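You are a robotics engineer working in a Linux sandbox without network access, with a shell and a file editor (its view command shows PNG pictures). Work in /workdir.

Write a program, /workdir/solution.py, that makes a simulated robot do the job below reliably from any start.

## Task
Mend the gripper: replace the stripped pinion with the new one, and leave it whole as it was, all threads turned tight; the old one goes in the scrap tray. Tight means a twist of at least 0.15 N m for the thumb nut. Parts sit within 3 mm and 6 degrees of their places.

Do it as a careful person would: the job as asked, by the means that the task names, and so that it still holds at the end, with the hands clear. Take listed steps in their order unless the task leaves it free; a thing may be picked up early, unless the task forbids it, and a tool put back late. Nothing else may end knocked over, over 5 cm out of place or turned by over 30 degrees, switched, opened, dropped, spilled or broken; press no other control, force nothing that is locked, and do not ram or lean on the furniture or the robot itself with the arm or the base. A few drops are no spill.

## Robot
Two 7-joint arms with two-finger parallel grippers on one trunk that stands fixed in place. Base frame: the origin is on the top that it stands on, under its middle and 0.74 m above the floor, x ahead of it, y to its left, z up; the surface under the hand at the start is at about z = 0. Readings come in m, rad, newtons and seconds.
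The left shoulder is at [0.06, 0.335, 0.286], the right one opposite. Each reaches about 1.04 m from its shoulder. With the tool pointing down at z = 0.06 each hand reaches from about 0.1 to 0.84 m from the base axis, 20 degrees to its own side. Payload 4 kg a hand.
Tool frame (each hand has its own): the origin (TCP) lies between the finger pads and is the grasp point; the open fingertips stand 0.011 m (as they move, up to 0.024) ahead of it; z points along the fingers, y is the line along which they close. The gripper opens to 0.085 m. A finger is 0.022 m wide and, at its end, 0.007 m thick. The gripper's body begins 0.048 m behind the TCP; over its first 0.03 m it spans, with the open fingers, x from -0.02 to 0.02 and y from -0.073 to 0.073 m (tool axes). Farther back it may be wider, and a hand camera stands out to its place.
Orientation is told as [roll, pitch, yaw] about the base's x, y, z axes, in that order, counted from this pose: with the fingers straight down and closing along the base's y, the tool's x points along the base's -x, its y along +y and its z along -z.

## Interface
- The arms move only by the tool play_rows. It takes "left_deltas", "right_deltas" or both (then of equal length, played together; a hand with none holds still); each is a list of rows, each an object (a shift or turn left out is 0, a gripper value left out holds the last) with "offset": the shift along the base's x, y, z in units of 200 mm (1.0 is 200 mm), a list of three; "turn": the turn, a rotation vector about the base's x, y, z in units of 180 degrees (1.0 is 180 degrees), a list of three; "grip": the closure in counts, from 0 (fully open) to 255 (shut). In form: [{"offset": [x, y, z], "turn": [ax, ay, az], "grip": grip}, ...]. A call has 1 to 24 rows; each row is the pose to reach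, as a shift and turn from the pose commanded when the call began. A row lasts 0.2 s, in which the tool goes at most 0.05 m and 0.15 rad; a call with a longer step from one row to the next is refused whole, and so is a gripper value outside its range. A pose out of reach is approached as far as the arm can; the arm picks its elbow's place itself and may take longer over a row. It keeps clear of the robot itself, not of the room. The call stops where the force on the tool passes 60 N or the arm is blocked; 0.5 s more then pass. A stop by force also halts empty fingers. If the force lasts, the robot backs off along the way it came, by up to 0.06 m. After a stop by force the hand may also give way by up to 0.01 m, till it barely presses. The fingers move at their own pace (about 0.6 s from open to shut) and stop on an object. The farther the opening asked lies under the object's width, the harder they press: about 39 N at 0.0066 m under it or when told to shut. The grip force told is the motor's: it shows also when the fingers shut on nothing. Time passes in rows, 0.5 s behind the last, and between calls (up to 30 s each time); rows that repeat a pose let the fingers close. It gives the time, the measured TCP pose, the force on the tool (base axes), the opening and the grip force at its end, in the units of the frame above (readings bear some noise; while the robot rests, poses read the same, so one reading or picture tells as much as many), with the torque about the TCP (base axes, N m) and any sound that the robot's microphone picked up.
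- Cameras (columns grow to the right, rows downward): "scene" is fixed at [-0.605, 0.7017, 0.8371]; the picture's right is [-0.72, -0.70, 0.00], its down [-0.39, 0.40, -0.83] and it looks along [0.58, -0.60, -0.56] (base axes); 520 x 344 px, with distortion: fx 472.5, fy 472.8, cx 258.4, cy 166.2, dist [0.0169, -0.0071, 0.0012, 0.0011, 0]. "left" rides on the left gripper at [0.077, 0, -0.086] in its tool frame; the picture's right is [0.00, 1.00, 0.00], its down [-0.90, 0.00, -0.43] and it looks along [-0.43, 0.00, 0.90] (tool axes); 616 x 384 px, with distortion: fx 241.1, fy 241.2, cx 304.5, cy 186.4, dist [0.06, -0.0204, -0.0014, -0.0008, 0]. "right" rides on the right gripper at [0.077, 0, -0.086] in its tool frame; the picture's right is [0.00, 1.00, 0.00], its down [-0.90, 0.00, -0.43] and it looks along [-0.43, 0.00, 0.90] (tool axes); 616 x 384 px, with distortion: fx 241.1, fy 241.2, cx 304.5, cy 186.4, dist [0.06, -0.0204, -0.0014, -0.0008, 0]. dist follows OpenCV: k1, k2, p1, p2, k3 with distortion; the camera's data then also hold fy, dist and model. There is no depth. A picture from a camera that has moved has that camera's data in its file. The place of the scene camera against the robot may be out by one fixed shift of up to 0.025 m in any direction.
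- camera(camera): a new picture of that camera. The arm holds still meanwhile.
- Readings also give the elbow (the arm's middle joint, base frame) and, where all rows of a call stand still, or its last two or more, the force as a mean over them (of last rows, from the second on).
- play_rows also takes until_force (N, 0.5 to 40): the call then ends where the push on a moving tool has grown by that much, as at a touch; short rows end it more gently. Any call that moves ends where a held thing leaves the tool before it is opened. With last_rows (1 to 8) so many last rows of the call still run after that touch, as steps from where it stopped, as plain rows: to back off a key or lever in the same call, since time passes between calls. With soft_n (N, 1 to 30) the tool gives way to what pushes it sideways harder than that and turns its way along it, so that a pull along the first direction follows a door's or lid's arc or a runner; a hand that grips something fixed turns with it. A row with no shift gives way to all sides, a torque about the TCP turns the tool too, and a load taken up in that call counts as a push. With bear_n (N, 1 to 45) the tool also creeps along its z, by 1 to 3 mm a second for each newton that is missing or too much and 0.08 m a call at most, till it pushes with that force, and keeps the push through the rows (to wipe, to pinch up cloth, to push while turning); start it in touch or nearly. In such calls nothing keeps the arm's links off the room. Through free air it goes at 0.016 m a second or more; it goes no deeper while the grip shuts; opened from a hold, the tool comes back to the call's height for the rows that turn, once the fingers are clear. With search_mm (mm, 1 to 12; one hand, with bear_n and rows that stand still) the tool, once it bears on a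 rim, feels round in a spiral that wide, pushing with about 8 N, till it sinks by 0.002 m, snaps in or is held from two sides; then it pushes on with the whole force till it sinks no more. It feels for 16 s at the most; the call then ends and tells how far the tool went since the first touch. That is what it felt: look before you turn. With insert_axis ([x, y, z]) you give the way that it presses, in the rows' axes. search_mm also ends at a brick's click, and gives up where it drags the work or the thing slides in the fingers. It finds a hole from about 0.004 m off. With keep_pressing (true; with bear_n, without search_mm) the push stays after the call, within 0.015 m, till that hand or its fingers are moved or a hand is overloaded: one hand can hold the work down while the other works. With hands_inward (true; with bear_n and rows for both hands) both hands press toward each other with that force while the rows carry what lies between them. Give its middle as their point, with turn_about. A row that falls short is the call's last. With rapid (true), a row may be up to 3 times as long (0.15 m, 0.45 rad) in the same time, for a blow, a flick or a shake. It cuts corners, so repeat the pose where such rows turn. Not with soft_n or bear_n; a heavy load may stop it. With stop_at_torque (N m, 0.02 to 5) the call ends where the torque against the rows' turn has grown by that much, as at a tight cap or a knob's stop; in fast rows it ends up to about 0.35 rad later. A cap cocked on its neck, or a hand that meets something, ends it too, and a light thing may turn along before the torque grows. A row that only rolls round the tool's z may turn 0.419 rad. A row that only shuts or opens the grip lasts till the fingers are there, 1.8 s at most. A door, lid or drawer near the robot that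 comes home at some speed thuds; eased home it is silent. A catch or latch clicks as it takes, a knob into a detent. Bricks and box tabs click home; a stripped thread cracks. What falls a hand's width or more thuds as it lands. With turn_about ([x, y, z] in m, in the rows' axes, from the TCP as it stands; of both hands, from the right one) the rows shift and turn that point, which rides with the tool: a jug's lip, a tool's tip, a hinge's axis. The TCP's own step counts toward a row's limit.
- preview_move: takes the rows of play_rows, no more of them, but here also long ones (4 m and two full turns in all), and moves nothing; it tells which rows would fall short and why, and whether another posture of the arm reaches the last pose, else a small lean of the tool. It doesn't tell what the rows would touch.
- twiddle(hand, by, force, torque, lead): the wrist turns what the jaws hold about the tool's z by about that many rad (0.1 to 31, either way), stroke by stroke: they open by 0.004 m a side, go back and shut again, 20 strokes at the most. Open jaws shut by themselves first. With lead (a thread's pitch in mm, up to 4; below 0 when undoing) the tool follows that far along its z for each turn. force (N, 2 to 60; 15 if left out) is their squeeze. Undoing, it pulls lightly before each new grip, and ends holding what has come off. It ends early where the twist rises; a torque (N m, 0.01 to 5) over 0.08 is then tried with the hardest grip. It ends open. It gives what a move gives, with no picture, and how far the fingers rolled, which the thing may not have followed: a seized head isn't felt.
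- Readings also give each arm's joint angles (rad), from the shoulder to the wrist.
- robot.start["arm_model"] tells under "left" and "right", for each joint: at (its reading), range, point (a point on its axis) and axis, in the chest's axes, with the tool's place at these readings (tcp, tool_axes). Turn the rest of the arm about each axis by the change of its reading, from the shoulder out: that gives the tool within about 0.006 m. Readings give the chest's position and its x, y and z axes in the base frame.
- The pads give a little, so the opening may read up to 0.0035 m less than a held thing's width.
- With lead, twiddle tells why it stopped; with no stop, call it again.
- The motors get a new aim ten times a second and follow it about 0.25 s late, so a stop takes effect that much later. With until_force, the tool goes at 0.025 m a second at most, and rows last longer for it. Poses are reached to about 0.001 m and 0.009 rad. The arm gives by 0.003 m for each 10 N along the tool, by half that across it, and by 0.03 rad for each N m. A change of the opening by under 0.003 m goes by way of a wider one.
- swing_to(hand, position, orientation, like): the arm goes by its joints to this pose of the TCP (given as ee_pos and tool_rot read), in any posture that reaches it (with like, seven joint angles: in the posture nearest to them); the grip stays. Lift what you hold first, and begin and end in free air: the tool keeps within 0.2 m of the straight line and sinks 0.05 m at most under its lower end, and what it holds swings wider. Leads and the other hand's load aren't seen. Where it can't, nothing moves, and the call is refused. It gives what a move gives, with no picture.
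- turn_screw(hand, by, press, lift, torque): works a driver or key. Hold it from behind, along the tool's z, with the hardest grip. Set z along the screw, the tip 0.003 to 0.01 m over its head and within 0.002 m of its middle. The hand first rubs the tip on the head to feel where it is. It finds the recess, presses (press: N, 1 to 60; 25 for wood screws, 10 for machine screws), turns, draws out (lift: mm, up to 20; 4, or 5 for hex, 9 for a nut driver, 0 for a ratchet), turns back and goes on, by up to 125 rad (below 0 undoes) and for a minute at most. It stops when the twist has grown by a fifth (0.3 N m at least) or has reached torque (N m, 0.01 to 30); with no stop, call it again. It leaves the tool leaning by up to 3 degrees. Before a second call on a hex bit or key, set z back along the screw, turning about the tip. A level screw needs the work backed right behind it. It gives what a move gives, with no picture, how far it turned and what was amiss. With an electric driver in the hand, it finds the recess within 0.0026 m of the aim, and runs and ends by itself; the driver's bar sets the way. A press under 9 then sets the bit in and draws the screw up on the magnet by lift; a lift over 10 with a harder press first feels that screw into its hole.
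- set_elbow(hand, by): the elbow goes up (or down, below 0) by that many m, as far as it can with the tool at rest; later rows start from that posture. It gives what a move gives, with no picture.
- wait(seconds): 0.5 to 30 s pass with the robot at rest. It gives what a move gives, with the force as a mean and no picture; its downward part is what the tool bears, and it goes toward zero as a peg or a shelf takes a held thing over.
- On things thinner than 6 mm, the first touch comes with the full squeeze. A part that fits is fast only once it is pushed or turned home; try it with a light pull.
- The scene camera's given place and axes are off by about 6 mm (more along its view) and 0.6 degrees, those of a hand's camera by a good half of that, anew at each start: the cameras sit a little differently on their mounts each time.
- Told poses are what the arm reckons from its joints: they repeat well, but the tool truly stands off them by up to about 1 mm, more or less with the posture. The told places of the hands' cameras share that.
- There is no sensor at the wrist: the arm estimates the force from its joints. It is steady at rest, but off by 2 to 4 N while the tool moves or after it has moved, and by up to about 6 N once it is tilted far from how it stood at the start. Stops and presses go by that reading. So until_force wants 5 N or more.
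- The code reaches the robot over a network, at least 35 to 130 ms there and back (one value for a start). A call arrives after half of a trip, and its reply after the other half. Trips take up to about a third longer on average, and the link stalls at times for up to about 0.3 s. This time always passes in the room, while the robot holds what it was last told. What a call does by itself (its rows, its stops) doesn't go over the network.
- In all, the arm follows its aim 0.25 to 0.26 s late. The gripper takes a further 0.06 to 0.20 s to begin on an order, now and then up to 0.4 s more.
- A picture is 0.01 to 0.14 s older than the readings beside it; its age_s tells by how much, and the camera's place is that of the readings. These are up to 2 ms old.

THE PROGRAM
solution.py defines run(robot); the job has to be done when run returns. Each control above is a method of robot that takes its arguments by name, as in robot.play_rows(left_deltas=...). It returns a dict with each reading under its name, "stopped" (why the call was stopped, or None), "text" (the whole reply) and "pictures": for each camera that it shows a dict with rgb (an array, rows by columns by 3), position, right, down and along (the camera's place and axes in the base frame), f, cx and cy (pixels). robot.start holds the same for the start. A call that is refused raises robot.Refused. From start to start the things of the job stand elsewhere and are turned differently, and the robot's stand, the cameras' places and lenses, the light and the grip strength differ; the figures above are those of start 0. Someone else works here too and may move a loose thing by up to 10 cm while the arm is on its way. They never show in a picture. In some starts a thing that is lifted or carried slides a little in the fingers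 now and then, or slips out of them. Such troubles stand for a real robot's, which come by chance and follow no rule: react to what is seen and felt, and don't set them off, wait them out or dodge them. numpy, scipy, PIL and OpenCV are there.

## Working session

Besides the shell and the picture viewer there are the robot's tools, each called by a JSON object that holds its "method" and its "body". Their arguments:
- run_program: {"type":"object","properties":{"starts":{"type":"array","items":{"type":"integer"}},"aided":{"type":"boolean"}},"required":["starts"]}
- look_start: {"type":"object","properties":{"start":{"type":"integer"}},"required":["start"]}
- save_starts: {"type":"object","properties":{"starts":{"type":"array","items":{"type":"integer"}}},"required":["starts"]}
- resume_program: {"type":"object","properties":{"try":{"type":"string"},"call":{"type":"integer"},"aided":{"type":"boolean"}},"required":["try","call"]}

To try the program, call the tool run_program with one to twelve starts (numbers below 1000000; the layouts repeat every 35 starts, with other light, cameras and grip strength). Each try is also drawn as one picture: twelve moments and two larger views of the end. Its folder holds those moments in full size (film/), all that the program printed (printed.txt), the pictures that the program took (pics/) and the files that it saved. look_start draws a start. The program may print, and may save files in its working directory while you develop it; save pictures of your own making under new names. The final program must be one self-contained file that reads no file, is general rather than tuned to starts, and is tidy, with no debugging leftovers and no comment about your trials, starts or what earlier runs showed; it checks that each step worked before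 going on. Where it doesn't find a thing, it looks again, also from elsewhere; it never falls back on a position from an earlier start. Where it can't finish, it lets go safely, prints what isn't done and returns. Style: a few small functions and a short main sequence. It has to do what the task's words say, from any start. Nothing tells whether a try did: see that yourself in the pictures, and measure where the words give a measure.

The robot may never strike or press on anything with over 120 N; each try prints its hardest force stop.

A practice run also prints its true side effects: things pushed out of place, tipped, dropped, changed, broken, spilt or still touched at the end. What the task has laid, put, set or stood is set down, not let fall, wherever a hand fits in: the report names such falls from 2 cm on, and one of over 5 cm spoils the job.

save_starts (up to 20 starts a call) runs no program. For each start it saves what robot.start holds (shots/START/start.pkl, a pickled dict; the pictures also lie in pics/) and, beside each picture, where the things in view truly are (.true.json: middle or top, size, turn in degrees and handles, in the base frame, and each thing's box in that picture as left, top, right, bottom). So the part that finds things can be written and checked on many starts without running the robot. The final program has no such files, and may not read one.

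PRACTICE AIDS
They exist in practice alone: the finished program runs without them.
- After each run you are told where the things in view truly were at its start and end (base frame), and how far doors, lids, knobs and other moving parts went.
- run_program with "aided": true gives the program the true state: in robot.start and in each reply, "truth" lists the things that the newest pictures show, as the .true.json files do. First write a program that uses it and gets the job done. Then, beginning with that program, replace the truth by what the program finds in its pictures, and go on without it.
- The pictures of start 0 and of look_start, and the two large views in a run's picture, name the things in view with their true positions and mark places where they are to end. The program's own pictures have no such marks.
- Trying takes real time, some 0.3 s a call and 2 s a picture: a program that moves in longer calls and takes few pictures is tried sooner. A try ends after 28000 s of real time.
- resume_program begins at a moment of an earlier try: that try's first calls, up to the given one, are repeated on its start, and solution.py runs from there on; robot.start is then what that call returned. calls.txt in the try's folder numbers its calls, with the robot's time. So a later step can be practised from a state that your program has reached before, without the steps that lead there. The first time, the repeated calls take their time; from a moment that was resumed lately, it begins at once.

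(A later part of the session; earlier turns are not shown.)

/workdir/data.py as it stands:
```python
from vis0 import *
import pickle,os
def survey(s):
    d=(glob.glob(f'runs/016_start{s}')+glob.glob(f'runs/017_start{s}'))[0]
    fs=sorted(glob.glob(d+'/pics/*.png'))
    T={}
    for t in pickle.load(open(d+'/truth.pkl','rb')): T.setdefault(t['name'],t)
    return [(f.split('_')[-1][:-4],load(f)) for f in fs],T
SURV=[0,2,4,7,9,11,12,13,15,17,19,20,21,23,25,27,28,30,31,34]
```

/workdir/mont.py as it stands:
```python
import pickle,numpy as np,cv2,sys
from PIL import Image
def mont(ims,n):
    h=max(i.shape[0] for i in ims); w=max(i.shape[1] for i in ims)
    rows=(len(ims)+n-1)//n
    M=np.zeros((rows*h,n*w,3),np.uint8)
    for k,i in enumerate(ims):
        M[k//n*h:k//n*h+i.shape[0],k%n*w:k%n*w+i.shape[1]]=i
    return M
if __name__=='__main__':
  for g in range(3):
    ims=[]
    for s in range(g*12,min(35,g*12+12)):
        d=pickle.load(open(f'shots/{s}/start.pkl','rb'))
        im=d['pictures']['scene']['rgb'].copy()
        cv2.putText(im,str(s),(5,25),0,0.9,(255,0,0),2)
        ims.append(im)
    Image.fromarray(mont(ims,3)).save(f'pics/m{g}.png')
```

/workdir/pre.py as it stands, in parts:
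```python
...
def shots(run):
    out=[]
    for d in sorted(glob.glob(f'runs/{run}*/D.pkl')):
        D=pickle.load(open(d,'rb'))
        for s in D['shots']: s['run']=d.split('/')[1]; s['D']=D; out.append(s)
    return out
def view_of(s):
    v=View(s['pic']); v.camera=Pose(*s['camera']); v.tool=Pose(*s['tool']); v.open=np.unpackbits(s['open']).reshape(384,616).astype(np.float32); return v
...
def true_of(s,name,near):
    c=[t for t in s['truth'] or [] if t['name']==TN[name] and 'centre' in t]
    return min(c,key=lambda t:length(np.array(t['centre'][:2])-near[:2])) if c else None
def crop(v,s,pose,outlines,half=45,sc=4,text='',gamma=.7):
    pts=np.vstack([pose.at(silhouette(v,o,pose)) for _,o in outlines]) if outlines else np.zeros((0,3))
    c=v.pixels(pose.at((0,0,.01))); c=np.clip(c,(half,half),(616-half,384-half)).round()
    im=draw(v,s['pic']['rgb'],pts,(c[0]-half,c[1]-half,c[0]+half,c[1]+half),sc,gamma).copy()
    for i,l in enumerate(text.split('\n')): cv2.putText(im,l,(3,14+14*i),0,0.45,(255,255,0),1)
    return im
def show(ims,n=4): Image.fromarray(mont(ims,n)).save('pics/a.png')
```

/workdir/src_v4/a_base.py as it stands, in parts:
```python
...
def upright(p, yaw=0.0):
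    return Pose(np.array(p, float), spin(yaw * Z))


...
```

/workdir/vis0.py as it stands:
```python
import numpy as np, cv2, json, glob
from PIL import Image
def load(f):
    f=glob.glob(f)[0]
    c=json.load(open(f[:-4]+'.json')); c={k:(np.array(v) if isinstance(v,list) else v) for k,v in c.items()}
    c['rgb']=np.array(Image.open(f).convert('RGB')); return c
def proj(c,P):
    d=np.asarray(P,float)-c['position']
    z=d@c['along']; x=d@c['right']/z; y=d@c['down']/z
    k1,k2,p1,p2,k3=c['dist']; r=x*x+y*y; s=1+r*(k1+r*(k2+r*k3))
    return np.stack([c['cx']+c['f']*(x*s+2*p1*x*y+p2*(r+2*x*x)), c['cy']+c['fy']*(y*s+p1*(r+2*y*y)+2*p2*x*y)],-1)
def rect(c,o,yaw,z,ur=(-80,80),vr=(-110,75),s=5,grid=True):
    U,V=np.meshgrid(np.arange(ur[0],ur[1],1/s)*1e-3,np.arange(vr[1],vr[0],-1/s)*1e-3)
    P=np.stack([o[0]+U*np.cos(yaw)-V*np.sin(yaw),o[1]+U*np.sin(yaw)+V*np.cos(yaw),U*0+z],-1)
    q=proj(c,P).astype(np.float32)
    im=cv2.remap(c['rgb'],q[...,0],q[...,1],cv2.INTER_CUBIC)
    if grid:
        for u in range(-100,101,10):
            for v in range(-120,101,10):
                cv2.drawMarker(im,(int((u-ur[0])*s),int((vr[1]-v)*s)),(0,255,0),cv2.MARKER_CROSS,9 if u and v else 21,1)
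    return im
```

```bash
cd /workdir && cat src/i_job.py src/z_debug.py x5.py; cat build.sh mk.sh lg.sh pre.py
```

```text
# ------------------------------------------------------------------ the thumb nuts

PITCH, TURNS = 0.001, 6
THREAD = PITCH * TURNS
NUT_OPENING = 0.036


def over_stud(bench, nut, way):
    """The tool's pose on the seated nut at the start of a long stroke that way round, and the stroke's angle."""
    place = bench.places[GRIPPER.name].at(nut.seat) + hold_of(nut).tool.p
    _, middle, width = sweep(bench.room, bench.fitter, place)
    return pointing_down(place, middle + way * width / 2), width


def across_cover(room, hand, nut):
    """The tool's pose on the seated nut for short strokes; across the cover the fingers pass the pinion's hub."""
    def cost(yaw):
        tools = [seat @ hold_of(nut, yaw + turn).tool for turn in (-0.6, 0, 0.6)]
        wound = max(abs(twist(hand, tool)) for tool in tools)
        return strain(room, hand, *tools) + 4 * max(wound - 2.5, 0) + 0.1 * wound + 1.5 * np.sin(yaw) ** 2

    seat = seat_of(room, nut).pose
    return seat @ hold_of(nut, min(np.arange(24) * np.pi / 12, key=cost)).tool


def confirm(bench, view, thing, pose):
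    """Make sure that the picture shows the part where it belongs."""
    if top_shows(view, thing, pose) < 0.4:
        bench.fitted.discard(thing.name)
        bench.room.astray[thing.name] = pose.grounded()
        raise Setback(f"the {thing.name} is not where it should be")


def straddle(bench, nut):
    """Put the open fingers round a nut on its stud."""
    arm = bench.inspect()
    confirm(bench, arm.view, nut, seat_of(bench.room, nut).pose.shifted(0.002 * Z))
    tool = across_cover(bench.room, arm.hand, nut)
    arm.open(NUT_OPENING)
    bench.hover(arm, tool, 0.03)
    if arm.feel(tool) > 0.003:
        raise Setback(f"something is in the way of the {nut.name}")
    return arm, tool


def screwed(tool, angle):
    """A pose carried along the thread by a clockwise turn."""
    return tool.turned(-angle * Z).shifted(-PITCH * angle / (2 * np.pi) * Z)


def wrench(arm, nut, tool, angle, **limit):
    """A slow, hard stroke about a pose. Gives its stop, if any.

    The hand bears down so that the gripper stays put, as hard as the strength of its grip can spare.
    """
    arm.roll_to(tool.turned(angle / 2 * Z))
    arm.shut_on(nut)
    push = np.clip(0.8 * (arm.reading("grip_force") - 24), 1, 14)
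    stop = arm.play([screwed(arm.pose, turn) for turn in np.r_[0, 0, np.linspace(0, angle, 21)]], bear_n=push, **limit)
    arm.open(NUT_OPENING)
    arm.move(arm.pose.shifted(0.01 * Z))
    return stop


def run_thread(bench, arm, nut, turns):
    """Spin a loose nut down its whole thread, or up if the turns are negative, in long strokes.

    The first stroke is a quarter turn, so that the next grip centres the nut on the wrist's axis.
    """
    way = np.sign(turns)
    tool, width = over_stud(bench, nut, way)
    ends = np.r_[0, np.linspace(way * np.pi / 2, 2 * np.pi * turns, int(2 * np.pi * abs(turns) / width) + 2)]
    for start, end in zip(ends, ends[1:]):
        height = THREAD * (way > 0) - PITCH * start / (2 * np.pi)
        arm.roll_to(tool.shifted(min(height, THREAD) * Z))
        arm.shut_on(nut)
        arm.move(*[screwed(arm.pose, turn) for turn in np.linspace(0, end - start, 25)[1:]])
        arm.open(NUT_OPENING)


def unscrew(bench, nut):
    if nut.name in bench.fitted:
        arm, across = straddle(bench, nut)
        wrench(arm, nut, across, -1.1)
        run_thread(bench, arm, nut, -TURNS - 0.5)
        arm.roll_to(across.shifted(THREAD * Z))
        arm.grasp(hold_of(nut))
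        arm.move(across.shifted((THREAD + 0.012) * Z), pace=0.004)
        if not pin_down(arm.look(), GRIPPER, bench.places[GRIPPER.name]):
            arm.move(across.shifted(THREAD * Z), pace=0.004)
            arm.open(NUT_OPENING)
            raise Setback(f"the {nut.name} does not come off")
        bench.lift(arm)
        bench.put_aside(arm)


def check_in_hand(view, hold):
    """Make sure that the picture shows the held part as the fingers took it."""
    thing, pose = hold.thing, view.tool @ hold.tool.inverse()
    view.open[:] = 1
    seen, _ = fit(view, thing.fine[-1:] if thing.period else thing.fine, pose, on_table(0.005, 0))
    if thing.period:
        seen, _ = fit(view, thing.fine, seen, on_table(0, thing.period / 2))
    note(None, f"in hand {((seen.p - pose.p) @ view.tool.R * 1000).round(1)} {seen.yaw - pose.yaw:.2f}")
    if length(seen.p - pose.p) > 0.0022 or abs(wrapped(seen.yaw - pose.yaw)) > 0.08:
        raise Setback(f"the {thing.name} has slid in the fingers")


def screw_on(bench, nut):
    """Put the nut on its stud and spin it nearly home."""
    arm, _ = bring(bench, nut)
    tool, _ = over_stud(bench, nut, 1)
    bench.hover(arm, tool, CARRY - nut.seat[2])
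    check_in_hand(arm.view, arm.held)
    if arm.feel(tool.shifted((THREAD - 0.003) * Z), force=5) > 0.006:
        raise Setback(f"the {nut.name} does not go on its stud")
    arm.held = None
    bench.fitted.add(nut.name)
    run_thread(bench, arm, nut, TURNS - 0.2)
    bench.withdraw(arm)


def tighten(bench, nut):
    """Turn the nut hard until its resistance has stopped three strokes, since the torque reads noisily."""
    if nut.name not in bench.fitted:
        screw_on(bench, nut)
    arm, tool = straddle(bench, nut)
    stops = 0
    for _ in range(16):
        stops += bool(wrench(arm, nut, tool, 1.1, stop_at_torque=0.3))
        if stops == 3:
            return bench.withdraw(arm)
    raise Setback(f"the {nut.name} does not get tight")


# ------------------------------------------------------------------ the cover and the pinions

def lift_out(bench, thing, opening):
    arm = bench.inspect()
    hold = hold_of(thing, bench.end)
    tool = seat_of(bench.room, thing).pose @ hold.tool
    arm.open(opening)
    bench.hover(arm, tool, 0.04)
    bench.pick(arm, hold, tool)
    return arm


def remove_cover(bench):
    if COVER.name in bench.fitted:
        bench.put_aside(lift_out(bench, COVER, 0.052))


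def tray_site(room):
    return Site(upright(room.places[TRAY.name].p + TRAY_FLOOR * Z), ANY_TURN)


def take_old_pinion(bench):
    """Get the old pinion into a hand that reaches the tray, by way of the table if need be."""
    room, tray = bench.room, tray_site(bench.room)
    if OLD_PINION.name in bench.fitted:
        arm = lift_out(bench, OLD_PINION, 0.028)
        direct = ease(room, tray, [(arm.hand, arm.held)])[0][0] + detour(room, arm.hand, arm.pose.p, tray.pose.p)
        if direct < EASY:
            return arm
        onward = {plans(room, OLD_PINION, site, [tray])[0].cost: site
                  for site in resting_places(room, OLD_PINION, arm.hand, 8)}
        if direct < min(onward):
            return arm
        bench.put_aside(arm, [site for cost, site in onward.items() if cost < min(onward) + 0.3])
    return bench.fetch(OLD_PINION, [tray])[0]


def scrap_pinion(bench):
    arm = take_old_pinion(bench)
    for _ in range(4):
        pose = ease(bench.room, tray_site(bench.room), [(arm.hand, arm.held)])[0][1]
        bench.use(arm.hand).travel((pose @ arm.held.tool).shifted(CARRY * Z))
        if bench.sight(arm, TRAY) < 0.02:
            pose = upright(tray_site(bench.room).pose.p, pose.yaw)
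            bench.set_down(arm, pose)
            return confirm(bench, arm.look(), OLD_PINION, pose)
    raise Setback("the tray could not be made out")


def bring(bench, thing):
    """Take a part in the working hand, by way of a place in its reach if need be."""
    bench.inspect()
    room, limits = bench.room, dict(tilts=[0.0], hands=[bench.fitter])
    for _ in range(2):
        source = site_of(thing, bench.places[thing.name])
        direct = plans(room, thing, source, [seat_of(room, thing)], **limits)[0].cost
        if direct > 1.4 * EASY:
            stages = resting_places(room, thing, bench.fitter)
            if min(plans(room, thing, source, stages), key=cost_of).cost < direct - 0.3:
                bench.set_down(*bench.fetch(thing, stages))
    return bench.fetch(thing, [seat_of(room, thing)], **limits)


def wriggles(arm, thing):
    """Ever stronger ways to coax a part into its seat, each after it was felt not to have gone in."""
    yield
    yield arm.play([arm.pose] * 4, bear_n=8)
    for angle in (0.1, 0.2) if thing is NEW_PINION else ():
        yield arm.play([arm.pose.turned(angle * k * Z) for k in (0.5, 1, 0.5, 0, -0.5, -1, -0.5, 0)], bear_n=6)
    yield arm.play([arm.pose] * 3, bear_n=8, search_mm=3)


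def insert(bench, thing, opening, slack):
    """Fit a part, which counts as in once it is less than `slack` short of its seat."""
    if thing.name in bench.fitted:
        return
    arm, seat = bring(bench, thing)
    tool = seat @ arm.held.tool
    bench.hover(arm, tool, CARRY - thing.seat[2])
    if thing is NEW_PINION:
        check_in_hand(arm.view, arm.held)
    arm.move(tool.shifted(0.022 * Z))
    for _ in wriggles(arm, thing):
        short = arm.feel(arm.pose.shifted((tool.p[2] - 0.008 - arm.pose.p[2]) * Z)) - 0.008
        note(None, f"short {short * 1000:.1f}")
        if short < slack:
            arm.move(arm.pose.shifted(0.0008 * Z))
            bench.fitted.add(thing.name)
            return bench.let_go(arm, opening)
    raise Setback(f"the {thing.name} does not go in")


def finish(bench):
    arm = bench.inspect()
    arm.move(arm.perch(arm.pose))


# ------------------------------------------------------------------ the job

STEPS = [("look over the table", Bench.survey),
         *[(f"take off the {nut.name}", unscrew, nut) for nut in NUTS],
         ("take off the cover", remove_cover),
         ("put the old pinion in the scrap tray", scrap_pinion),
         ("fit the new pinion", insert, NEW_PINION, 0.028, 0.003),
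         ("put the cover back", insert, COVER, 0.052, 0.007),
         *[(f"screw the {nut.name} tight", tighten, nut) for nut in NUTS],
         ("look at the work", finish)]


def attempt(bench, step, *arguments, tries=5):
    """Do a step, and after a setback tidy up and begin it again. Tells whether it was done."""
    for count in range(tries):
        try:
            if count:
                bench.tidy()
            step(bench, *arguments)
            return True
        except Setback as setback:
            print("Setback:", setback)
            note(bench, f"SETBACK {setback}")
    return False


def run(robot):
    bench = Bench(robot)
    for index, (name, step, *arguments) in enumerate(STEPS):
        note(bench, name)
        if not attempt(bench, step, *arguments):
            bench.room.astray.clear()
            attempt(bench, Bench.tidy, tries=2)
            print("Not done:", "; ".join(name for name, *_ in STEPS[index:]))
            return
    print("The gripper is mended.")


# ---- development only
import pickle, time, traceback, sys
_LOG = open('log.txt', 'w'); _SHOTS = []; _T = {}; _STATE = {'step': '', 't': 0, 'n': 0}
def log(*a):
    print(*a, file=_LOG); _LOG.flush()
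def note(bench, name):
    if bench is None: return log('    ', name)
    _STATE['step'] = name; _STATE['bench'] = bench
    log(f"==== {name} t={_STATE['t']} cpu={time.process_time():.0f} fitter={bench.fitter}")
def _fmt(t):
    c = t.get('centre') or t.get('top')
    return f"{t['name'][:8]}{c} y{t.get('yaw') or 0:.0f}" + (f" T{t['tilt']}" if t.get('tilt') else '')
_DROPS = 0
_RNG = None
def _drop(robot, k):
    global _RNG
    b = _STATE['bench']; hand = 'left' if 'left_deltas' in k else 'right'; arm = b.arms[hand]; rows = k[hand + '_deltas']
    if _RNG is None: _RNG = np.random.default_rng(int(abs(robot.start['left_ee_pos'][0]) * 1e4) + _DROPS)
    key = arm.held and (arm.held.thing.name, 'new pinion' in b.fitted)
    if key and key not in _STATE.setdefault('dropped', set()) and 'grip' not in rows[0] and 'bear_n' not in k:
        for i, row in enumerate(rows[:20]):
            p = arm.pose.p + 0.2 * np.array(row['offset']); z = p[2] - arm.held.tool.p[2]
            d = length(p[:2] - b.places['gripper'].p[:2]); t = length(p[:2] - b.places['scrap tray'].p[:2])
            rate = 0 if z < 0.012 or (d < 0.04 and z < arm.held.thing.seat[2] + 0.012) else 0.25 if 0.035 < d < 0.08 else 0.07 if d < 0.08 or t < 0.07 else 0.03
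            if _RNG.random() < rate:
                _STATE['dropped'].add(key)
                rows = (rows + [rows[-1]] * 4)[:i + 4]
                c = int(255 * (1 - (arm.held.thing.grip.width + 0.006) / 0.085))
                rows = [dict(r, grip=c) if j >= i - 1 else r for j, r in enumerate(rows)]
                log('  DROP', key, 'd', round(d, 3), 'z', round(z, 3))
                robot.play_rows(**{**k, hand + '_deltas': rows})
                return robot.play_rows(**{hand + '_deltas': [{'grip': 255}]})
    return robot.play_rows(**k)
class _Robot:
    def __init__(s, r): s._r = r; s.start = r.start; s.Refused = r.Refused
    def __getattr__(s, name):
        f = getattr(s._r, name)
        def g(**k):
            try: r = _drop(s._r, k) if name == 'play_rows' and _DROPS else f(**k)
            except s._r.Refused as e:
                log('  REFUSED', name, str(e)[:300]); raise
            _STATE['n'] += 1
            _STATE['t'] = r.get('time', _STATE['t'])
            if name == 'camera':
                _STATE['truth'] = r.get('truth'); _STATE['pic'] = r['pictures'][k['camera']]
                log(f"  #{_STATE['n']} pic {k['camera']}", *[_fmt(t) for t in r.get('truth', []) if t['name'] not in ('leaflet', 'calculator', 'hex key set', 'safety goggles') and 'centre' in t])
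            elif name == 'preview_move':
                bad = [v for kk, v in r.items() if 'fall short' in kk]
                if bad: log('  preview short', str(bad)[:200])
            else:
                h = k.get('hand') or ('left' if 'left_deltas' in k else 'right')
                opts = {a: b for a, b in k.items() if a not in ('left_deltas', 'right_deltas', 'hand', 'position', 'orientation', 'like')}
                ex = {a: b for a, b in r.items() if not a.startswith(('left_', 'right_', 'chest')) and a not in ('text', 'truth', 'pictures', 'time') and b is not None and 'joints allow' not in a}
                log(f"  #{_STATE['n']} t{r['time']} {name[:5]} {h[0]} {opts or ''} p{r[h+'_ee_pos']} r{r[h+'_tool_rot']} w{r[h+'_gripper_width']} g{r[h+'_grip_force']:.0f} F{r[h+'_contact_force']} Mz{r[h+'_moment'][2]} q7 {r[h+'_joint angles'][6]} e{r[h+'_elbow'][2]:.2f}", str(ex)[:330] if ex else '')
            return r
        return g
_look = Arm.look
def _look2(self):
    v = _look(self)
    if True:
        b = _STATE.get('bench')
        _SHOTS.append(dict(n=_STATE['n'], step=_STATE['step'], hand=self.hand, pic={**_STATE['pic']}, camera=tuple(v.camera), tool=tuple(getattr(v, 'tool', v.camera)), open=np.packbits(v.open > 0.5),
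            opening=self.opening, truth=_STATE.get('truth'), held=self.held and (self.held.thing.name, tuple(self.held.tool)), places={k: tuple(p) for k, p in b.places.items()}))
    return v
Arm.look = _look2
_spot = spot
def spot(view, thing, guess, allowed, *a, **k):
    p = _spot(view, thing, guess, allowed, *a, **k)
    if _SHOTS: _SHOTS[-1]['spot'] = (thing.name, tuple(guess), p and tuple(p))
    log('     spot', thing.name, guess.p.round(4), '->', p and f'{p.p.round(4)} {np.degrees(p.yaw):.1f}')
    return p
_wrench = wrench
def wrench(arm, *a, **k):
    r = _wrench(arm, *a, **k)
    log('     wrench', a[2], k)
    if a[2] > 0: arm.robot.camera(camera=arm.hand)
    return r
_run = run
_NOSPIN = 0
def run(robot):
    try:
        _run(_Robot(robot))
    except Exception:
        traceback.print_exc(file=_LOG); print(traceback.format_exc()[-600:])
    log('end', _STATE['t'], 'cpu', time.process_time()); print('t', _STATE['t'], 'cpu', round(time.process_time()))
    b = _STATE['bench']
    pickle.dump(dict(shots=_SHOTS, free=np.packbits(b.room.free), leaflet=b.room.leaflet and tuple(b.room.leaflet), wall=b.room.wall), open('D.pkl', 'wb'))

_CYCLES = {'first thumb nut': 5, 'cover': 4, 'old pinion': 3, 'new pinion': 3}
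_locate = Bench.locate
def _locate2(self, thing, place):
    n = len(_SHOTS); p = _locate(self, thing, place)
    _SHOTS[-1]['locate'] = dict(first=n, name=thing.name, place=place, fitted=set(self.fitted), pose=p and tuple(p))
    ts = [t for s in _SHOTS[n:] for t in s['truth'] or [] if t['name'][:5] == {'first': 'thumb', 'secon': 'thumb', 'cover': 'windo', 'old p': 'strip', 'new p': 'new p'}[thing.name[:5]] and 'centre' in t]
    g = self.places['gripper'].inverse()
    log('  LOCATE', thing.name, p and f"{(g.at(p.at((0, 0, thing.grip.size[2] / 2))) * 1000).round()} T{np.degrees(np.arccos(p.R[2, 2])):.0f}", 'TRUE', *{f"{(g.at(t['centre']) * 1000).round()} T{t['tilt']}" for t in ts})
    return p
Bench.locate = _locate2
def _toss(bench, thing, rng):
    arm, seat = bring(bench, thing)
    tool = (seat @ arm.held.tool).shifted((CARRY - thing.seat[2]) * Z)
    arm.travel(tool)
    a = rng.uniform(0, 7); way = np.array([np.cos(a), np.sin(a), 0]); d = rng.uniform(0, 0.085)
    tool = tool.turned(rng.normal(0, 0.1, 3))
    arm.move(tool.shifted((d - 0.03) * way + 0.004 * Z))
    c = int(255 * (1 - (thing.grip.width + 0.006) / 0.085))
    rows = arm.rows([tool.shifted((d - 0.03 + k * 0.015) * way + 0.004 * Z) for k in range(1, 6)])
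    log('  TOSS', thing.name, round(d, 3))
    arm.call('play_rows', **{arm.hand + '_deltas': [dict(r, grip=c) for r in rows]})
    arm.play([arm.pose], closure=255)
def _run(robot):
    bench = Bench(robot); rng = np.random.default_rng(int(abs(robot.start['left_ee_pos'][0]) * 1e4))
    def tosses(thing):
        for k in range(_CYCLES.get(thing.name, 0)):
            note(bench, f'toss {thing.name} {k}')
            try: _toss(bench, thing, rng)
            except Setback as e: log('  setback', e)
            ok = attempt(bench, Bench.tidy, tries=1)
            print(thing.name, k, ok); log('  RESULT', ok)
            if not ok:
                bench.room.astray.clear(); attempt(bench, Bench.tidy, tries=1); return False
        return True
    note(bench, 'survey'); attempt(bench, Bench.survey)
    for nut in NUTS:
        note(bench, 'unscrew'); attempt(bench, unscrew, nut)
        if nut is NUTS[0]: tosses(nut)
    note(bench, 'cover'); attempt(bench, remove_cover)
    if not tosses(COVER): return
    note(bench, 'old'); attempt(bench, lambda b: b.put_aside(lift_out(b, OLD_PINION, 0.028)))
    tosses(OLD_PINION); tosses(NEW_PINION)
#!/bin/bash
cd /workdir
if [ "$1" = final ]; then cat src/[a-y]_*.py | grep -v '^ *note(' > solution.py; else cat src/[a-z]_*.py > solution.py; fi
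python3 -m py_compile solution.py && python3 -m pyflakes solution.py 2>/dev/null; wc -l solution.py
#!/bin/bash
# mk.sh file : solution.py = library + experiment
cd /workdir; cat src/[a-y]_*.py | grep -v '^ *note(' > solution.py; cat $1 >> solution.py
#!/bin/bash
# lg.sh run start from-pattern nlines width
f=$(ls -d runs/$1*_start$2)/log.txt
sed -n "/$3/,\$p" $f | grep -v ' pic ' | sed -E "s/'stopped': //; s/stopped in row [0-9]+ \((left|right) hand\): the force on the tool changed.*/FORCE/; s/ \(1 is at the shoulder\)//g; s/; another posture of the arm reaches the last pose/ AP/; s/play_ //; s/, /,/g; s/0\././g" | awk '/preview short/{n++; if(n>1) next} !/preview short/{n=0} {print}' | { if [ "${4:0:1}" = "-" ]; then tail -n ${4:1}; else head -n ${4:-30}; fi; } | cut -c1-${5:-200}
import glob
exec(''.join(open(f).read() for f in sorted(glob.glob('/workdir/src/[a-y]_*.py'))))
import pickle,time,json
from PIL import Image
from mont import mont
from vis0 import load
np.set_printoptions(precision=2,suppress=True,linewidth=220)
def rot(rpy): return Rotation.from_euler('xyz', rpy).as_matrix() @ TOOL_DOWN
def draw(v,rgb,pts,box=None,s=3,gamma=.7):
    im=cv2.resize((255*(rgb/255.)**gamma).astype(np.uint8),None,fx=s,fy=s,interpolation=cv2.INTER_CUBIC)
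    for p in v.pixels(pts): cv2.circle(im,tuple(((p+.5)*s-.5).round().astype(int)),1,(0,255,0),-1)
    if box is not None:
        x0,y0,x1,y1=[max(0,int(b*s)) for b in box]; im=im[y0:y1,x0:x1]
    return im
from scipy.ndimage import map_coordinates
def offsets(v,img,P,N,rng=3.0):
    """sub-pixel edge positions: returns (pixel found, pixel normal, strength); tangent taken from N's perpendicular is supplied by caller"""
    q=v.pixels(P); n=N
    t=np.arange(-rng,rng+.01,.1)
    S=q[:,None]+t[None,:,None]*n[:,None]
    g=cv2.GaussianBlur(img,(0,0),.7)
    val=map_coordinates(g,[S[...,1],S[...,0]],order=3,mode='nearest')
    d=-np.gradient(val,.1,axis=1); k=d.argmax(1)
    return q+t[k][:,None]*n,d.max(1)*((k>0)&(k<len(t)-1))
from data import survey,SURV
NOM=Pose(np.array([.0768,0,-.0862]),np.column_stack([Y,unit(np.array([-.9025,0,-.4307])),unit(np.array([-.4307,0,.9025]))]))
def calibrated(s):
    L,T=survey(s); V=[]
    for h in ('left','right'):
        vs=[View(p) for n,p in L if n==h]
        m=View([p for n,p in L if n==h][0]); m.rgb=np.mean([v.rgb for v in vs],0); m.camera=NOM
        P,q=fit(m,[('dark',pads(.0852))],upright((0,0,0)),(.009,.009,.012,0,0,0),(3,1.5))
        P,q=fit(m,[('dark',pads(.0852))],P,(.001,.001,.001,0,0,.015),(1.4,.8))
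        for v in vs:
            v.camera=v.told@NOM.inverse()@P.inverse()@NOM
            v.open[(np.arange(384)[:,None]>225)&(np.abs(np.arange(616)-305)>45)]=0; v.open[355:]=0
        V+=vs
    return V+[View(p,.01) for n,p in L if n=='scene'],T
def tpose(t): return upright([*(t.get('centre') or t.get('top'))[:2],0],np.radians(t['yaw']))
def saved_room(s):
    room=Room(); room.free,L,room.wall,P=pickle.load(open(f'pics/room{s}.pkl','rb')); room.leaflet=Pose(*L); room.places={k:Pose(*v) for k,v in P.items()}
    return room
def shots(run):
    out=[]
    for d in sorted(glob.glob(f'runs/{run}*/D.pkl')):
        D=pickle.load(open(d,'rb'))
        for s in D['shots']: s['run']=d.split('/')[1]; s['D']=D; out.append(s)
    return out
def view_of(s):
    v=View(s['pic']); v.camera=Pose(*s['camera']); v.tool=Pose(*s['tool']); v.open=np.unpackbits(s['open']).reshape(384,616).astype(np.float32); return v
def room_of(s):
    r=Room(); D=s['D']; r.free=np.unpackbits(D['free'])[:450*350].reshape(450,350)>0; r.leaflet=D['leaflet'] and Pose(*D['leaflet']); r.wall=D['wall']; r.places={k:Pose(*v) for k,v in s['places'].items()}; return r
TN={'cover':'window cover','old pinion':'stripped pinion','new pinion':'new pinion','first thumb nut':'thumb nut','second thumb nut':'thumb nut','gripper':'gripper body','scrap tray':'scrap tray'}
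def true_of(s,name,near):
    c=[t for t in s['truth'] or [] if t['name']==TN[name] and 'centre' in t]
    return min(c,key=lambda t:length(np.array(t['centre'][:2])-near[:2])) if c else None
def crop(v,s,pose,outlines,half=45,sc=4,text='',gamma=.7):
    pts=np.vstack([pose.at(silhouette(v,o,pose)) for _,o in outlines]) if outlines else np.zeros((0,3))
    c=v.pixels(pose.at((0,0,.01))); c=np.clip(c,(half,half),(616-half,384-half)).round()
    im=draw(v,s['pic']['rgb'],pts,(c[0]-half,c[1]-half,c[0]+half,c[1]+half),sc,gamma).copy()
    for i,l in enumerate(text.split('\n')): cv2.putText(im,l,(3,14+14*i),0,0.45,(255,255,0),1)
    return im
def show(ims,n=4): Image.fromarray(mont(ims,n)).save('pics/a.png')
```

```bash
cd /workdir && for f in runs/035*/log.txt; do echo == $f; grep -E 'TOSS|LOCATE|rescue|RESULT|SETBACK' $f | cut -c1-200; done
```

```text
== runs/035_start0/log.txt
  TOSS first thumb nut 0.006
  LOCATE first thumb nut [-40.  -8.  53.] T138 TRUE [-38.  -9.  47.] T0 [29. -0. 47.] T0
  LOCATE first thumb nut [-41.  -9.  53.] T131 TRUE [-38.  -9.  47.] T0 [29. -0. 47.] T0
     rescue left tilt 1.0 snag 0.0000
  LOCATE first thumb nut [-115.   76.   13.] T79 TRUE [29. -0. 47.] T0 [-113.   76.   12.] T90
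     rescue right tilt 1.0 snag 0.0000
  LOCATE first thumb nut [-135.   83.   11.] T128 TRUE [29. -0. 47.] T0 [-137.   83.    7.] T0
     rescue right tilt 1.0 snag 0.0000
  LOCATE first thumb nut [-133.   89.   10.] T91 TRUE [29. -0. 47.] T0 [-133.   89.   12.] T90
     rescue right tilt 1.0 snag 0.0003
  LOCATE first thumb nut [-139.   79.   11.] T129 TRUE [-140.   78.    7.] T0 [29. -0. 47.] T0
     rescue right tilt 1.0 snag 0.0000
  LOCATE first thumb nut [-134.   89.    9.] T90 TRUE [29. -0. 47.] T0 [-133.   88.   12.] T90
     rescue right tilt 1.0 snag 0.0005
  LOCATE first thumb nut [-142.   75.    9.] T115 TRUE [-140.   76.    7.] T0 [29. -0. 47.] T0
     rescue left tilt 1.0 snag 0.0000
==== SETBACK the first thumb nut does not come to stand upright t=559.6 cpu=33 fitter=left
  RESULT False
  TOSS cover 0.041
  LOCATE cover [  8. -20.  45.] T35 TRUE [ 11. -21.  44.] T28
  LOCATE cover [  8. -20.  44.] T34 TRUE [ 11. -21.  44.] T28
     rescue left tilt -0.25 snag 0.0084
  LOCATE cover [  92. -132.    2.] T5 TRUE [  95. -134.    5.] T0
  RESULT True
  TOSS cover 0.083
  LOCATE cover [ 66. -47.  28.] T39 TRUE [ 68. -46.  28.] T35
  LOCATE cover [ 67. -46.  28.] T39 TRUE [ 68. -46.  28.] T35
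     rescue left tilt 0.25 snag 0.0012
  LOCATE cover [  93. -133.    1.] T4 TRUE [  95. -135.    5.] T0
  RESULT True
  TOSS cover 0.084
  LOCATE cover [-11.  76.  26.] T72 TRUE [-10.  76.  23.] T72
  LOCATE cover [-11.  75.  26.] T70 TRUE [-10.  76.  23.] T72
    pose = self.rescue(thing, least_turned(thing, pose, was))
  File "solution.py", line 1359, in rescue
    hand, tool, hold = rescue_plan(self.room, thing, pose)
  File "solution.py", line 1122, in rescue_plan
== runs/035_start18/log.txt
  TOSS first thumb nut 0.03
  LOCATE first thumb nut [-51. -83.   6.] T0 TRUE [-51. -83.   7.] T0 [27.  0. 47.] T0
  RESULT True
  RESULT True
  TOSS first thumb nut 0.079
==== SETBACK the left arm was stopped: left hand out of reach, approached as far as the arm can t=313.9 cpu=16 fitter=left
  RESULT False
==== SETBACK the left arm was stopped: left hand out of reach, approached as far as the arm can t=315.6 cpu=16 fitter=left
  TOSS cover 0.016
  LOCATE cover [-1.  3. 47.] T19 TRUE [-1.  3. 48.] T12
  LOCATE cover [-1.  3. 48.] T21 TRUE [-1.  3. 48.] T12
     rescue left tilt -0.25 snag 0.0056
  LOCATE cover [-69. 135.   1.] T4 TRUE [-69. 135.   5.] T0
  RESULT True
  TOSS cover 0.077
  LOCATE cover [-37. 101.   1.] T1 TRUE [-37. 101.   5.] T180
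  RESULT True
  TOSS cover 0.034
  LOCATE cover [-5. -0. 52.] T9 TRUE [-6. -0. 53.] T180
  LOCATE cover [-6.  2. 53.] T11 TRUE [-6. -0. 53.] T180
     rescue left tilt 0.0 snag 0.0042
  LOCATE cover [-3. -4. 45.] T41 TRUE [-3. -4. 47.] T143
     rescue left tilt -0.25 snag 0.0119
  LOCATE cover [-70. 135.   1.] T3 TRUE [-70. 134.   5.] T180
  RESULT True
  TOSS cover 0.022
  LOCATE cover [-1. -2. 48.] T17 TRUE [-0. -2. 48.] T168
  LOCATE cover [-1. -2. 48.] T17 TRUE [-0. -2. 48.] T168
     rescue left tilt 0.25 snag 0.0000
  LOCATE cover [85. 95.  1.] T1 TRUE [86. 94.  5.] T180
  RESULT True
  TOSS old pinion 0.058
  LOCATE old pinion [ 13. -25.  32.] T140 TRUE [ 12. -21.  43.] T4
  LOCATE old pinion [ 14. -23.  40.] T32 TRUE [ 12. -21.  43.] T4
     rescue left tilt -0.75 snag 0.0000
==== SETBACK swing_to was refused: it found no way there; nothing moved t=989.1 cpu=56 fitter=left
  RESULT False
  TOSS new pinion 0.055
  LOCATE new pinion [ -2. -36.  31.] T50 TRUE [ -3. -29.  43.] T0
  LOCATE new pinion [ 3. 42. 45.] T59 TRUE [ -3. -29.  43.] T0
  LOCATE new pinion [ 1. 43. 46.] T136 TRUE [ -3. -29.  43.] T0
     rescue left tilt -0.75 snag 0.0088
  LOCATE new pinion [ 2. 43. 45.] T138 TRUE [ -3. -29.  43.] T0
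     rescue left tilt -0.75 snag 0.0146
==== SETBACK swing_to was refused: it found no way there; nothing moved t=1148.4 cpu=74 fitter=left
  RESULT False
== runs/035_start28/log.txt
  TOSS first thumb nut 0.016
  LOCATE first thumb nut [-115.   -6.    2.] T36 TRUE [-111.   -8.    7.] T0 [27. -0. 47.] T0
  LOCATE first thumb nut [-111.   -6.   11.] T131 TRUE [-111.   -8.    7.] T0 [27. -0. 47.] T0
     rescue right tilt 1.0 snag 0.0000
  LOCATE first thumb nut [-123.  -44.   11.] T90 TRUE [27. -0. 47.] T0 [-123.  -45.   12.] T90
     rescue left tilt 1.0 snag 0.0000
  LOCATE first thumb nut [-122.  -72.   13.] T129 TRUE [-125.  -72.    7.] T0 [27. -0. 47.] T0
     rescue right tilt 1.0 snag 0.0000
  LOCATE first thumb nut [-123.  -39.   10.] T91 TRUE [-122.  -39.   12.] T90 [27. -0. 47.] T0
     rescue left tilt 1.0 snag 0.0001
  LOCATE first thumb nut [-122.  -71.   13.] T131 TRUE [-125.  -71.    7.] T0 [27. -0. 47.] T0
     rescue left tilt 1.0 snag 0.0000
  LOCATE first thumb nut [-124.  -41.   13.] T127 TRUE [-127.  -41.    7.] T0 [27. -0. 47.] T0
     rescue left tilt 1.0 snag 0.0000
  LOCATE first thumb nut [-121.   -1.   12.] T98 TRUE [-123.   -1.   12.] T90 [27. -0. 47.] T0
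     rescue left tilt 1.0 snag 0.0000
==== SETBACK the first thumb nut does not come to stand upright t=587.0 cpu=32 fitter=right
  RESULT False
  TOSS cover 0.016
  LOCATE cover [-7. 13. 45.] T35 TRUE [-7. 12. 47.] T33
  LOCATE cover [-7. 13. 45.] T34 TRUE [-7. 12. 47.] T33
     rescue left tilt -0.25 snag 0.0123
  LOCATE cover [-4. 12. 46.] T35 TRUE [-7. 12. 47.] T33
     rescue left tilt -0.75 snag 0.0158
==== SETBACK the left arm was stopped: left hand out of reach, approached as far as the arm can t=956.5 cpu=42 fitter=right
  RESULT False
==== SETBACK the left arm was stopped: left hand out of reach, approached as far as the arm can t=958.6 cpu=42 fitter=right
== runs/035_start32/log.txt
  TOSS first thumb nut 0.071
  LOCATE first thumb nut [-51. -38.  36.] T0 TRUE [-51. -38.  37.] T0 [27. -0. 47.] T0
  LOCATE first thumb nut [-49. -40.  41.] T135 TRUE [-51. -38.  37.] T0 [27. -0. 47.] T0
     rescue left tilt 1.0 snag 0.0000
  LOCATE first thumb nut [-129.  -23.    9.] T86 TRUE [-129.  -23.   12.] T90 [27. -0. 47.] T0
     rescue left tilt 1.0 snag 0.0000
==== SETBACK the left arm was stopped: left hand out of reach, approached as far as the arm can t=350.8 cpu=19 fitter=left
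  RESULT False
  TOSS cover 0.04
  LOCATE cover [-13.  18.  47.] T15 TRUE [-13.  18.  49.] T12
     rescue left tilt -0.75 snag 0.0089
  LOCATE cover [-138.  -84.   -2.] T2 TRUE [-137.  -84.    5.] T0
  RESULT True
  TOSS cover 0.033
  LOCATE cover [  9. -29.  39.] T22 TRUE [ 10. -28.  42.] T19
  LOCATE cover [ 10. -29.  39.] T23 TRUE [ 10. -28.  42.] T19
     rescue right tilt 0.5 snag 0.0083
==== SETBACK the left arm was stopped: left hand out of reach, approached as far as the arm can t=693.3 cpu=31 fitter=left
  RESULT False
```

```bash
cd /workdir && cat > t.py <<'E'
from pre import *
S=shots('035')
ims=[]
for i,s in enumerate(S):
    L=s.get('locate')
    if L and 'nut' in L['name']:
        run=[x for x in S if x['run']==s['run']]
        vs=run[L['first']:run.index(s) if False else [id(x) for x in run].index(id(s))+1][:3]
        for x in vs[1:2]:
            v=view_of(x); t=true_of(x,L['name'],L['pose'][0] if L['pose'] else L['place'])
            if not t: continue
            P=upright(np.array(t['centre'])-.01*Z)
            a=crop(v,x,P,[],half=22,sc=5,text=f"{i} T{t['tilt']}",gamma=.6)
            ims.append(a)
print(len(ims)); show(ims,7)
E
python3 t.py; for s in 18 28 32; do grep -B8 -m1 'SETBACK the left arm' runs/035_start$s/log.txt | cut -c1-260; echo; done
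```

```text
20
  #176 t308.8 play_ l  p[0.1625, -0.1453, 0.089] r[0.002, 0.003, 1.979] w0.024 g41 F[-1.7, 1.7, -0.5] Mz0.09 q7 -0.403 e0.61 
  #177 t309.8 play_ l  p[0.1216, -0.1721, 0.0937] r[-0.084, 0.029, 1.82] w0.024 g41 F[-0.5, 2.0, -1.4] Mz0.07 q7 -0.443 e0.61 
  TOSS first thumb nut 0.079
  #178 t310.9 play_ l  p[0.0907, -0.191, 0.0931] r[-0.08, 0.03, 1.815] w0.0295 g0 F[1.4, 1.3, 0.1] Mz0.03 q7 -0.485 e0.60 {'left hand out of reach, approached as far as the arm can': "row 3 (row 3: the arm would meet the robot's body; short by 0.008 m and 0.0 
  #179 t312.1 play_ l  p[0.0907, -0.1909, 0.093] r[-0.08, 0.03, 1.815] w0.0 g33 F[1.2, 1.1, 0.2] Mz-0.01 q7 -0.485 e0.60 
  setback the first thumb nut slipped out of the fingers
  #180 t313.1 play_ l  p[0.0907, -0.1909, 0.093] r[-0.08, 0.03, 1.815] w0.0079 g0 F[1.0, 1.0, 0.0] Mz0.03 q7 -0.485 e0.60 
  #181 t313.9 play_ l  p[0.0906, -0.1909, 0.094] r[-0.08, 0.03, 1.815] w0.0079 g0 F[1.1, 0.9, -1.1] Mz-0.08 q7 -0.485 e0.60 {'left hand out of reach, approached as far as the arm can': 'row 1 (row 1: the arm would meet the other arm; short by 0.016 m and 0.0 r
==== SETBACK the left arm was stopped: left hand out of reach, approached as far as the arm can t=313.9 cpu=16 fitter=left

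  #521 t946.0 play_ l  p[0.16, 0.0113, 0.1498] r[0.0, 0.0, -2.688] w0.0556 g0 F[0.7, 1.5, -1.5] Mz-0.08 q7 -1.681 e0.69 
  #523 t949.1 play_ l  p[0.1522, -0.0254, 0.1323] r[-0.751, -0.55, 2.648] w0.0556 g0 F[1.9, 1.2, 0.6] Mz0.28 q7 -0.792 e0.51 
  #524 t950.7 play_ l  p[0.152, -0.0252, 0.0816] r[-0.751, -0.55, 2.646] w0.0556 g0 F[2.5, 0.3, -0.3] Mz0.28 q7 -0.991 e0.47 
  #525 t952.4 play_ l {'until_force': 6} p[0.1525, -0.0162, 0.0755] r[-0.74, -0.545, 2.642] w0.0556 g0 F[2.0, 0.5, 0.0] Mz0.1 q7 -0.998 e0.47 {'stopped': "stopped in row 5 (left hand): the force on the tool changed by as much as was asked; the commanded pose n
  #526 t953.1 play_ l  p[0.1522, -0.0174, 0.0754] r[-0.747, -0.553, 2.646] w0.0556 g0 F[2.2, 1.7, 1.1] Mz0.11 q7 -0.995 e0.47 
  #527 t954.5 play_ l  p[0.1521, -0.0174, 0.0752] r[-0.747, -0.553, 2.646] w0.0 g28 F[2.1, 1.8, 0.0] Mz0.2 q7 -0.995 e0.47 
  #528 t955.7 play_ l  p[0.1523, -0.0173, 0.0754] r[-0.747, -0.553, 2.646] w0.0556 g0 F[2.2, 2.1, 0.4] Mz0.16 q7 -0.993 e0.47 
  #529 t956.5 play_ l  p[0.152, -0.0266, 0.0829] r[-0.746, -0.553, 2.644] w0.0556 g0 F[3.1, 1.4, -0.6] Mz0.18 q7 -0.984 e0.47 {'left hand out of reach, approached as far as the arm can': 'row 1 (row 1: the arm would meet the other arm; short by 0.005 m and 0.0
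==== SETBACK the left arm was stopped: left hand out of reach, approached as far as the arm can t=956.5 cpu=42 fitter=right

  #192 t340.9 play_ l  p[0.3372, 0.4875, 0.0249] r[0.003, 1.002, 2.33] w0.036 g0 F[-0.2, 1.2, 2.7] Mz-0.12 q7 0.052 e0.51 
  #193 t342.0 play_ l  p[0.3025, 0.5241, 0.0571] r[0.002, 1.002, 2.33] w0.036 g0 F[-1.3, 1.0, 2.7] Mz0.02 q7 -0.035 e0.53 
  #195 t344.6 play_ l  p[0.3485, 0.4759, 0.1503] r[-0.005, 0.002, 2.164] w0.036 g0 F[0.7, 0.6, 0.3] Mz0.03 q7 -1.306 e0.68 
  #196 pic left gripper [0.35, 0.335, 0.025] y-107 short ra[0.287, 0.333, 0.025] y-106 long rac[0.316, 0.365, 0.025] y-106 new pini[0.267, 0.208, 0.012] y157 window c[0.344, 0.337, 0.036] y-107 thumb nu[0.341, 0.483, 0.007] y177 thumb nu[0.336, 0.311, 0.047] y
  #197 t347.1 play_ l  p[0.3483, 0.4755, 0.1498] r[-0.002, -0.002, -2.616] w0.036 g0 F[0.4, 0.7, 0.9] Mz0.04 q7 -2.499 e0.65 
  #198 t347.9 play_ l  p[0.3484, 0.4758, 0.1499] r[-0.002, -0.002, -2.62] w0.036 g0 F[0.2, 0.9, 1.0] Mz0.07 q7 -2.498 e0.65 
  #199 pic left gripper [0.35, 0.335, 0.025] y-107 short ra[0.287, 0.333, 0.025] y-106 long rac[0.316, 0.365, 0.025] y-106 new pini[0.267, 0.208, 0.012] y157 window c[0.344, 0.337, 0.036] y-107 thumb nu[0.341, 0.483, 0.007] y177 thumb nu[0.336, 0.311, 0.047] y
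  #200 t350.8 play_ l  p[0.3468, 0.4765, 0.15] r[0.003, 0.0, -1.206] w0.036 g0 F[-1.0, 0.6, 0.2] Mz0.04 q7 -3.06 e0.32 {'left hand out of reach, approached as far as the arm can': 'row 9 (row 9: joint 6, 7 at its end (1 is at the shoulder); short by 0.001 m an
==== SETBACK the left arm was stopped: left hand out of reach, approached as far as the arm can t=350.8 cpu=19 fitter=left
```

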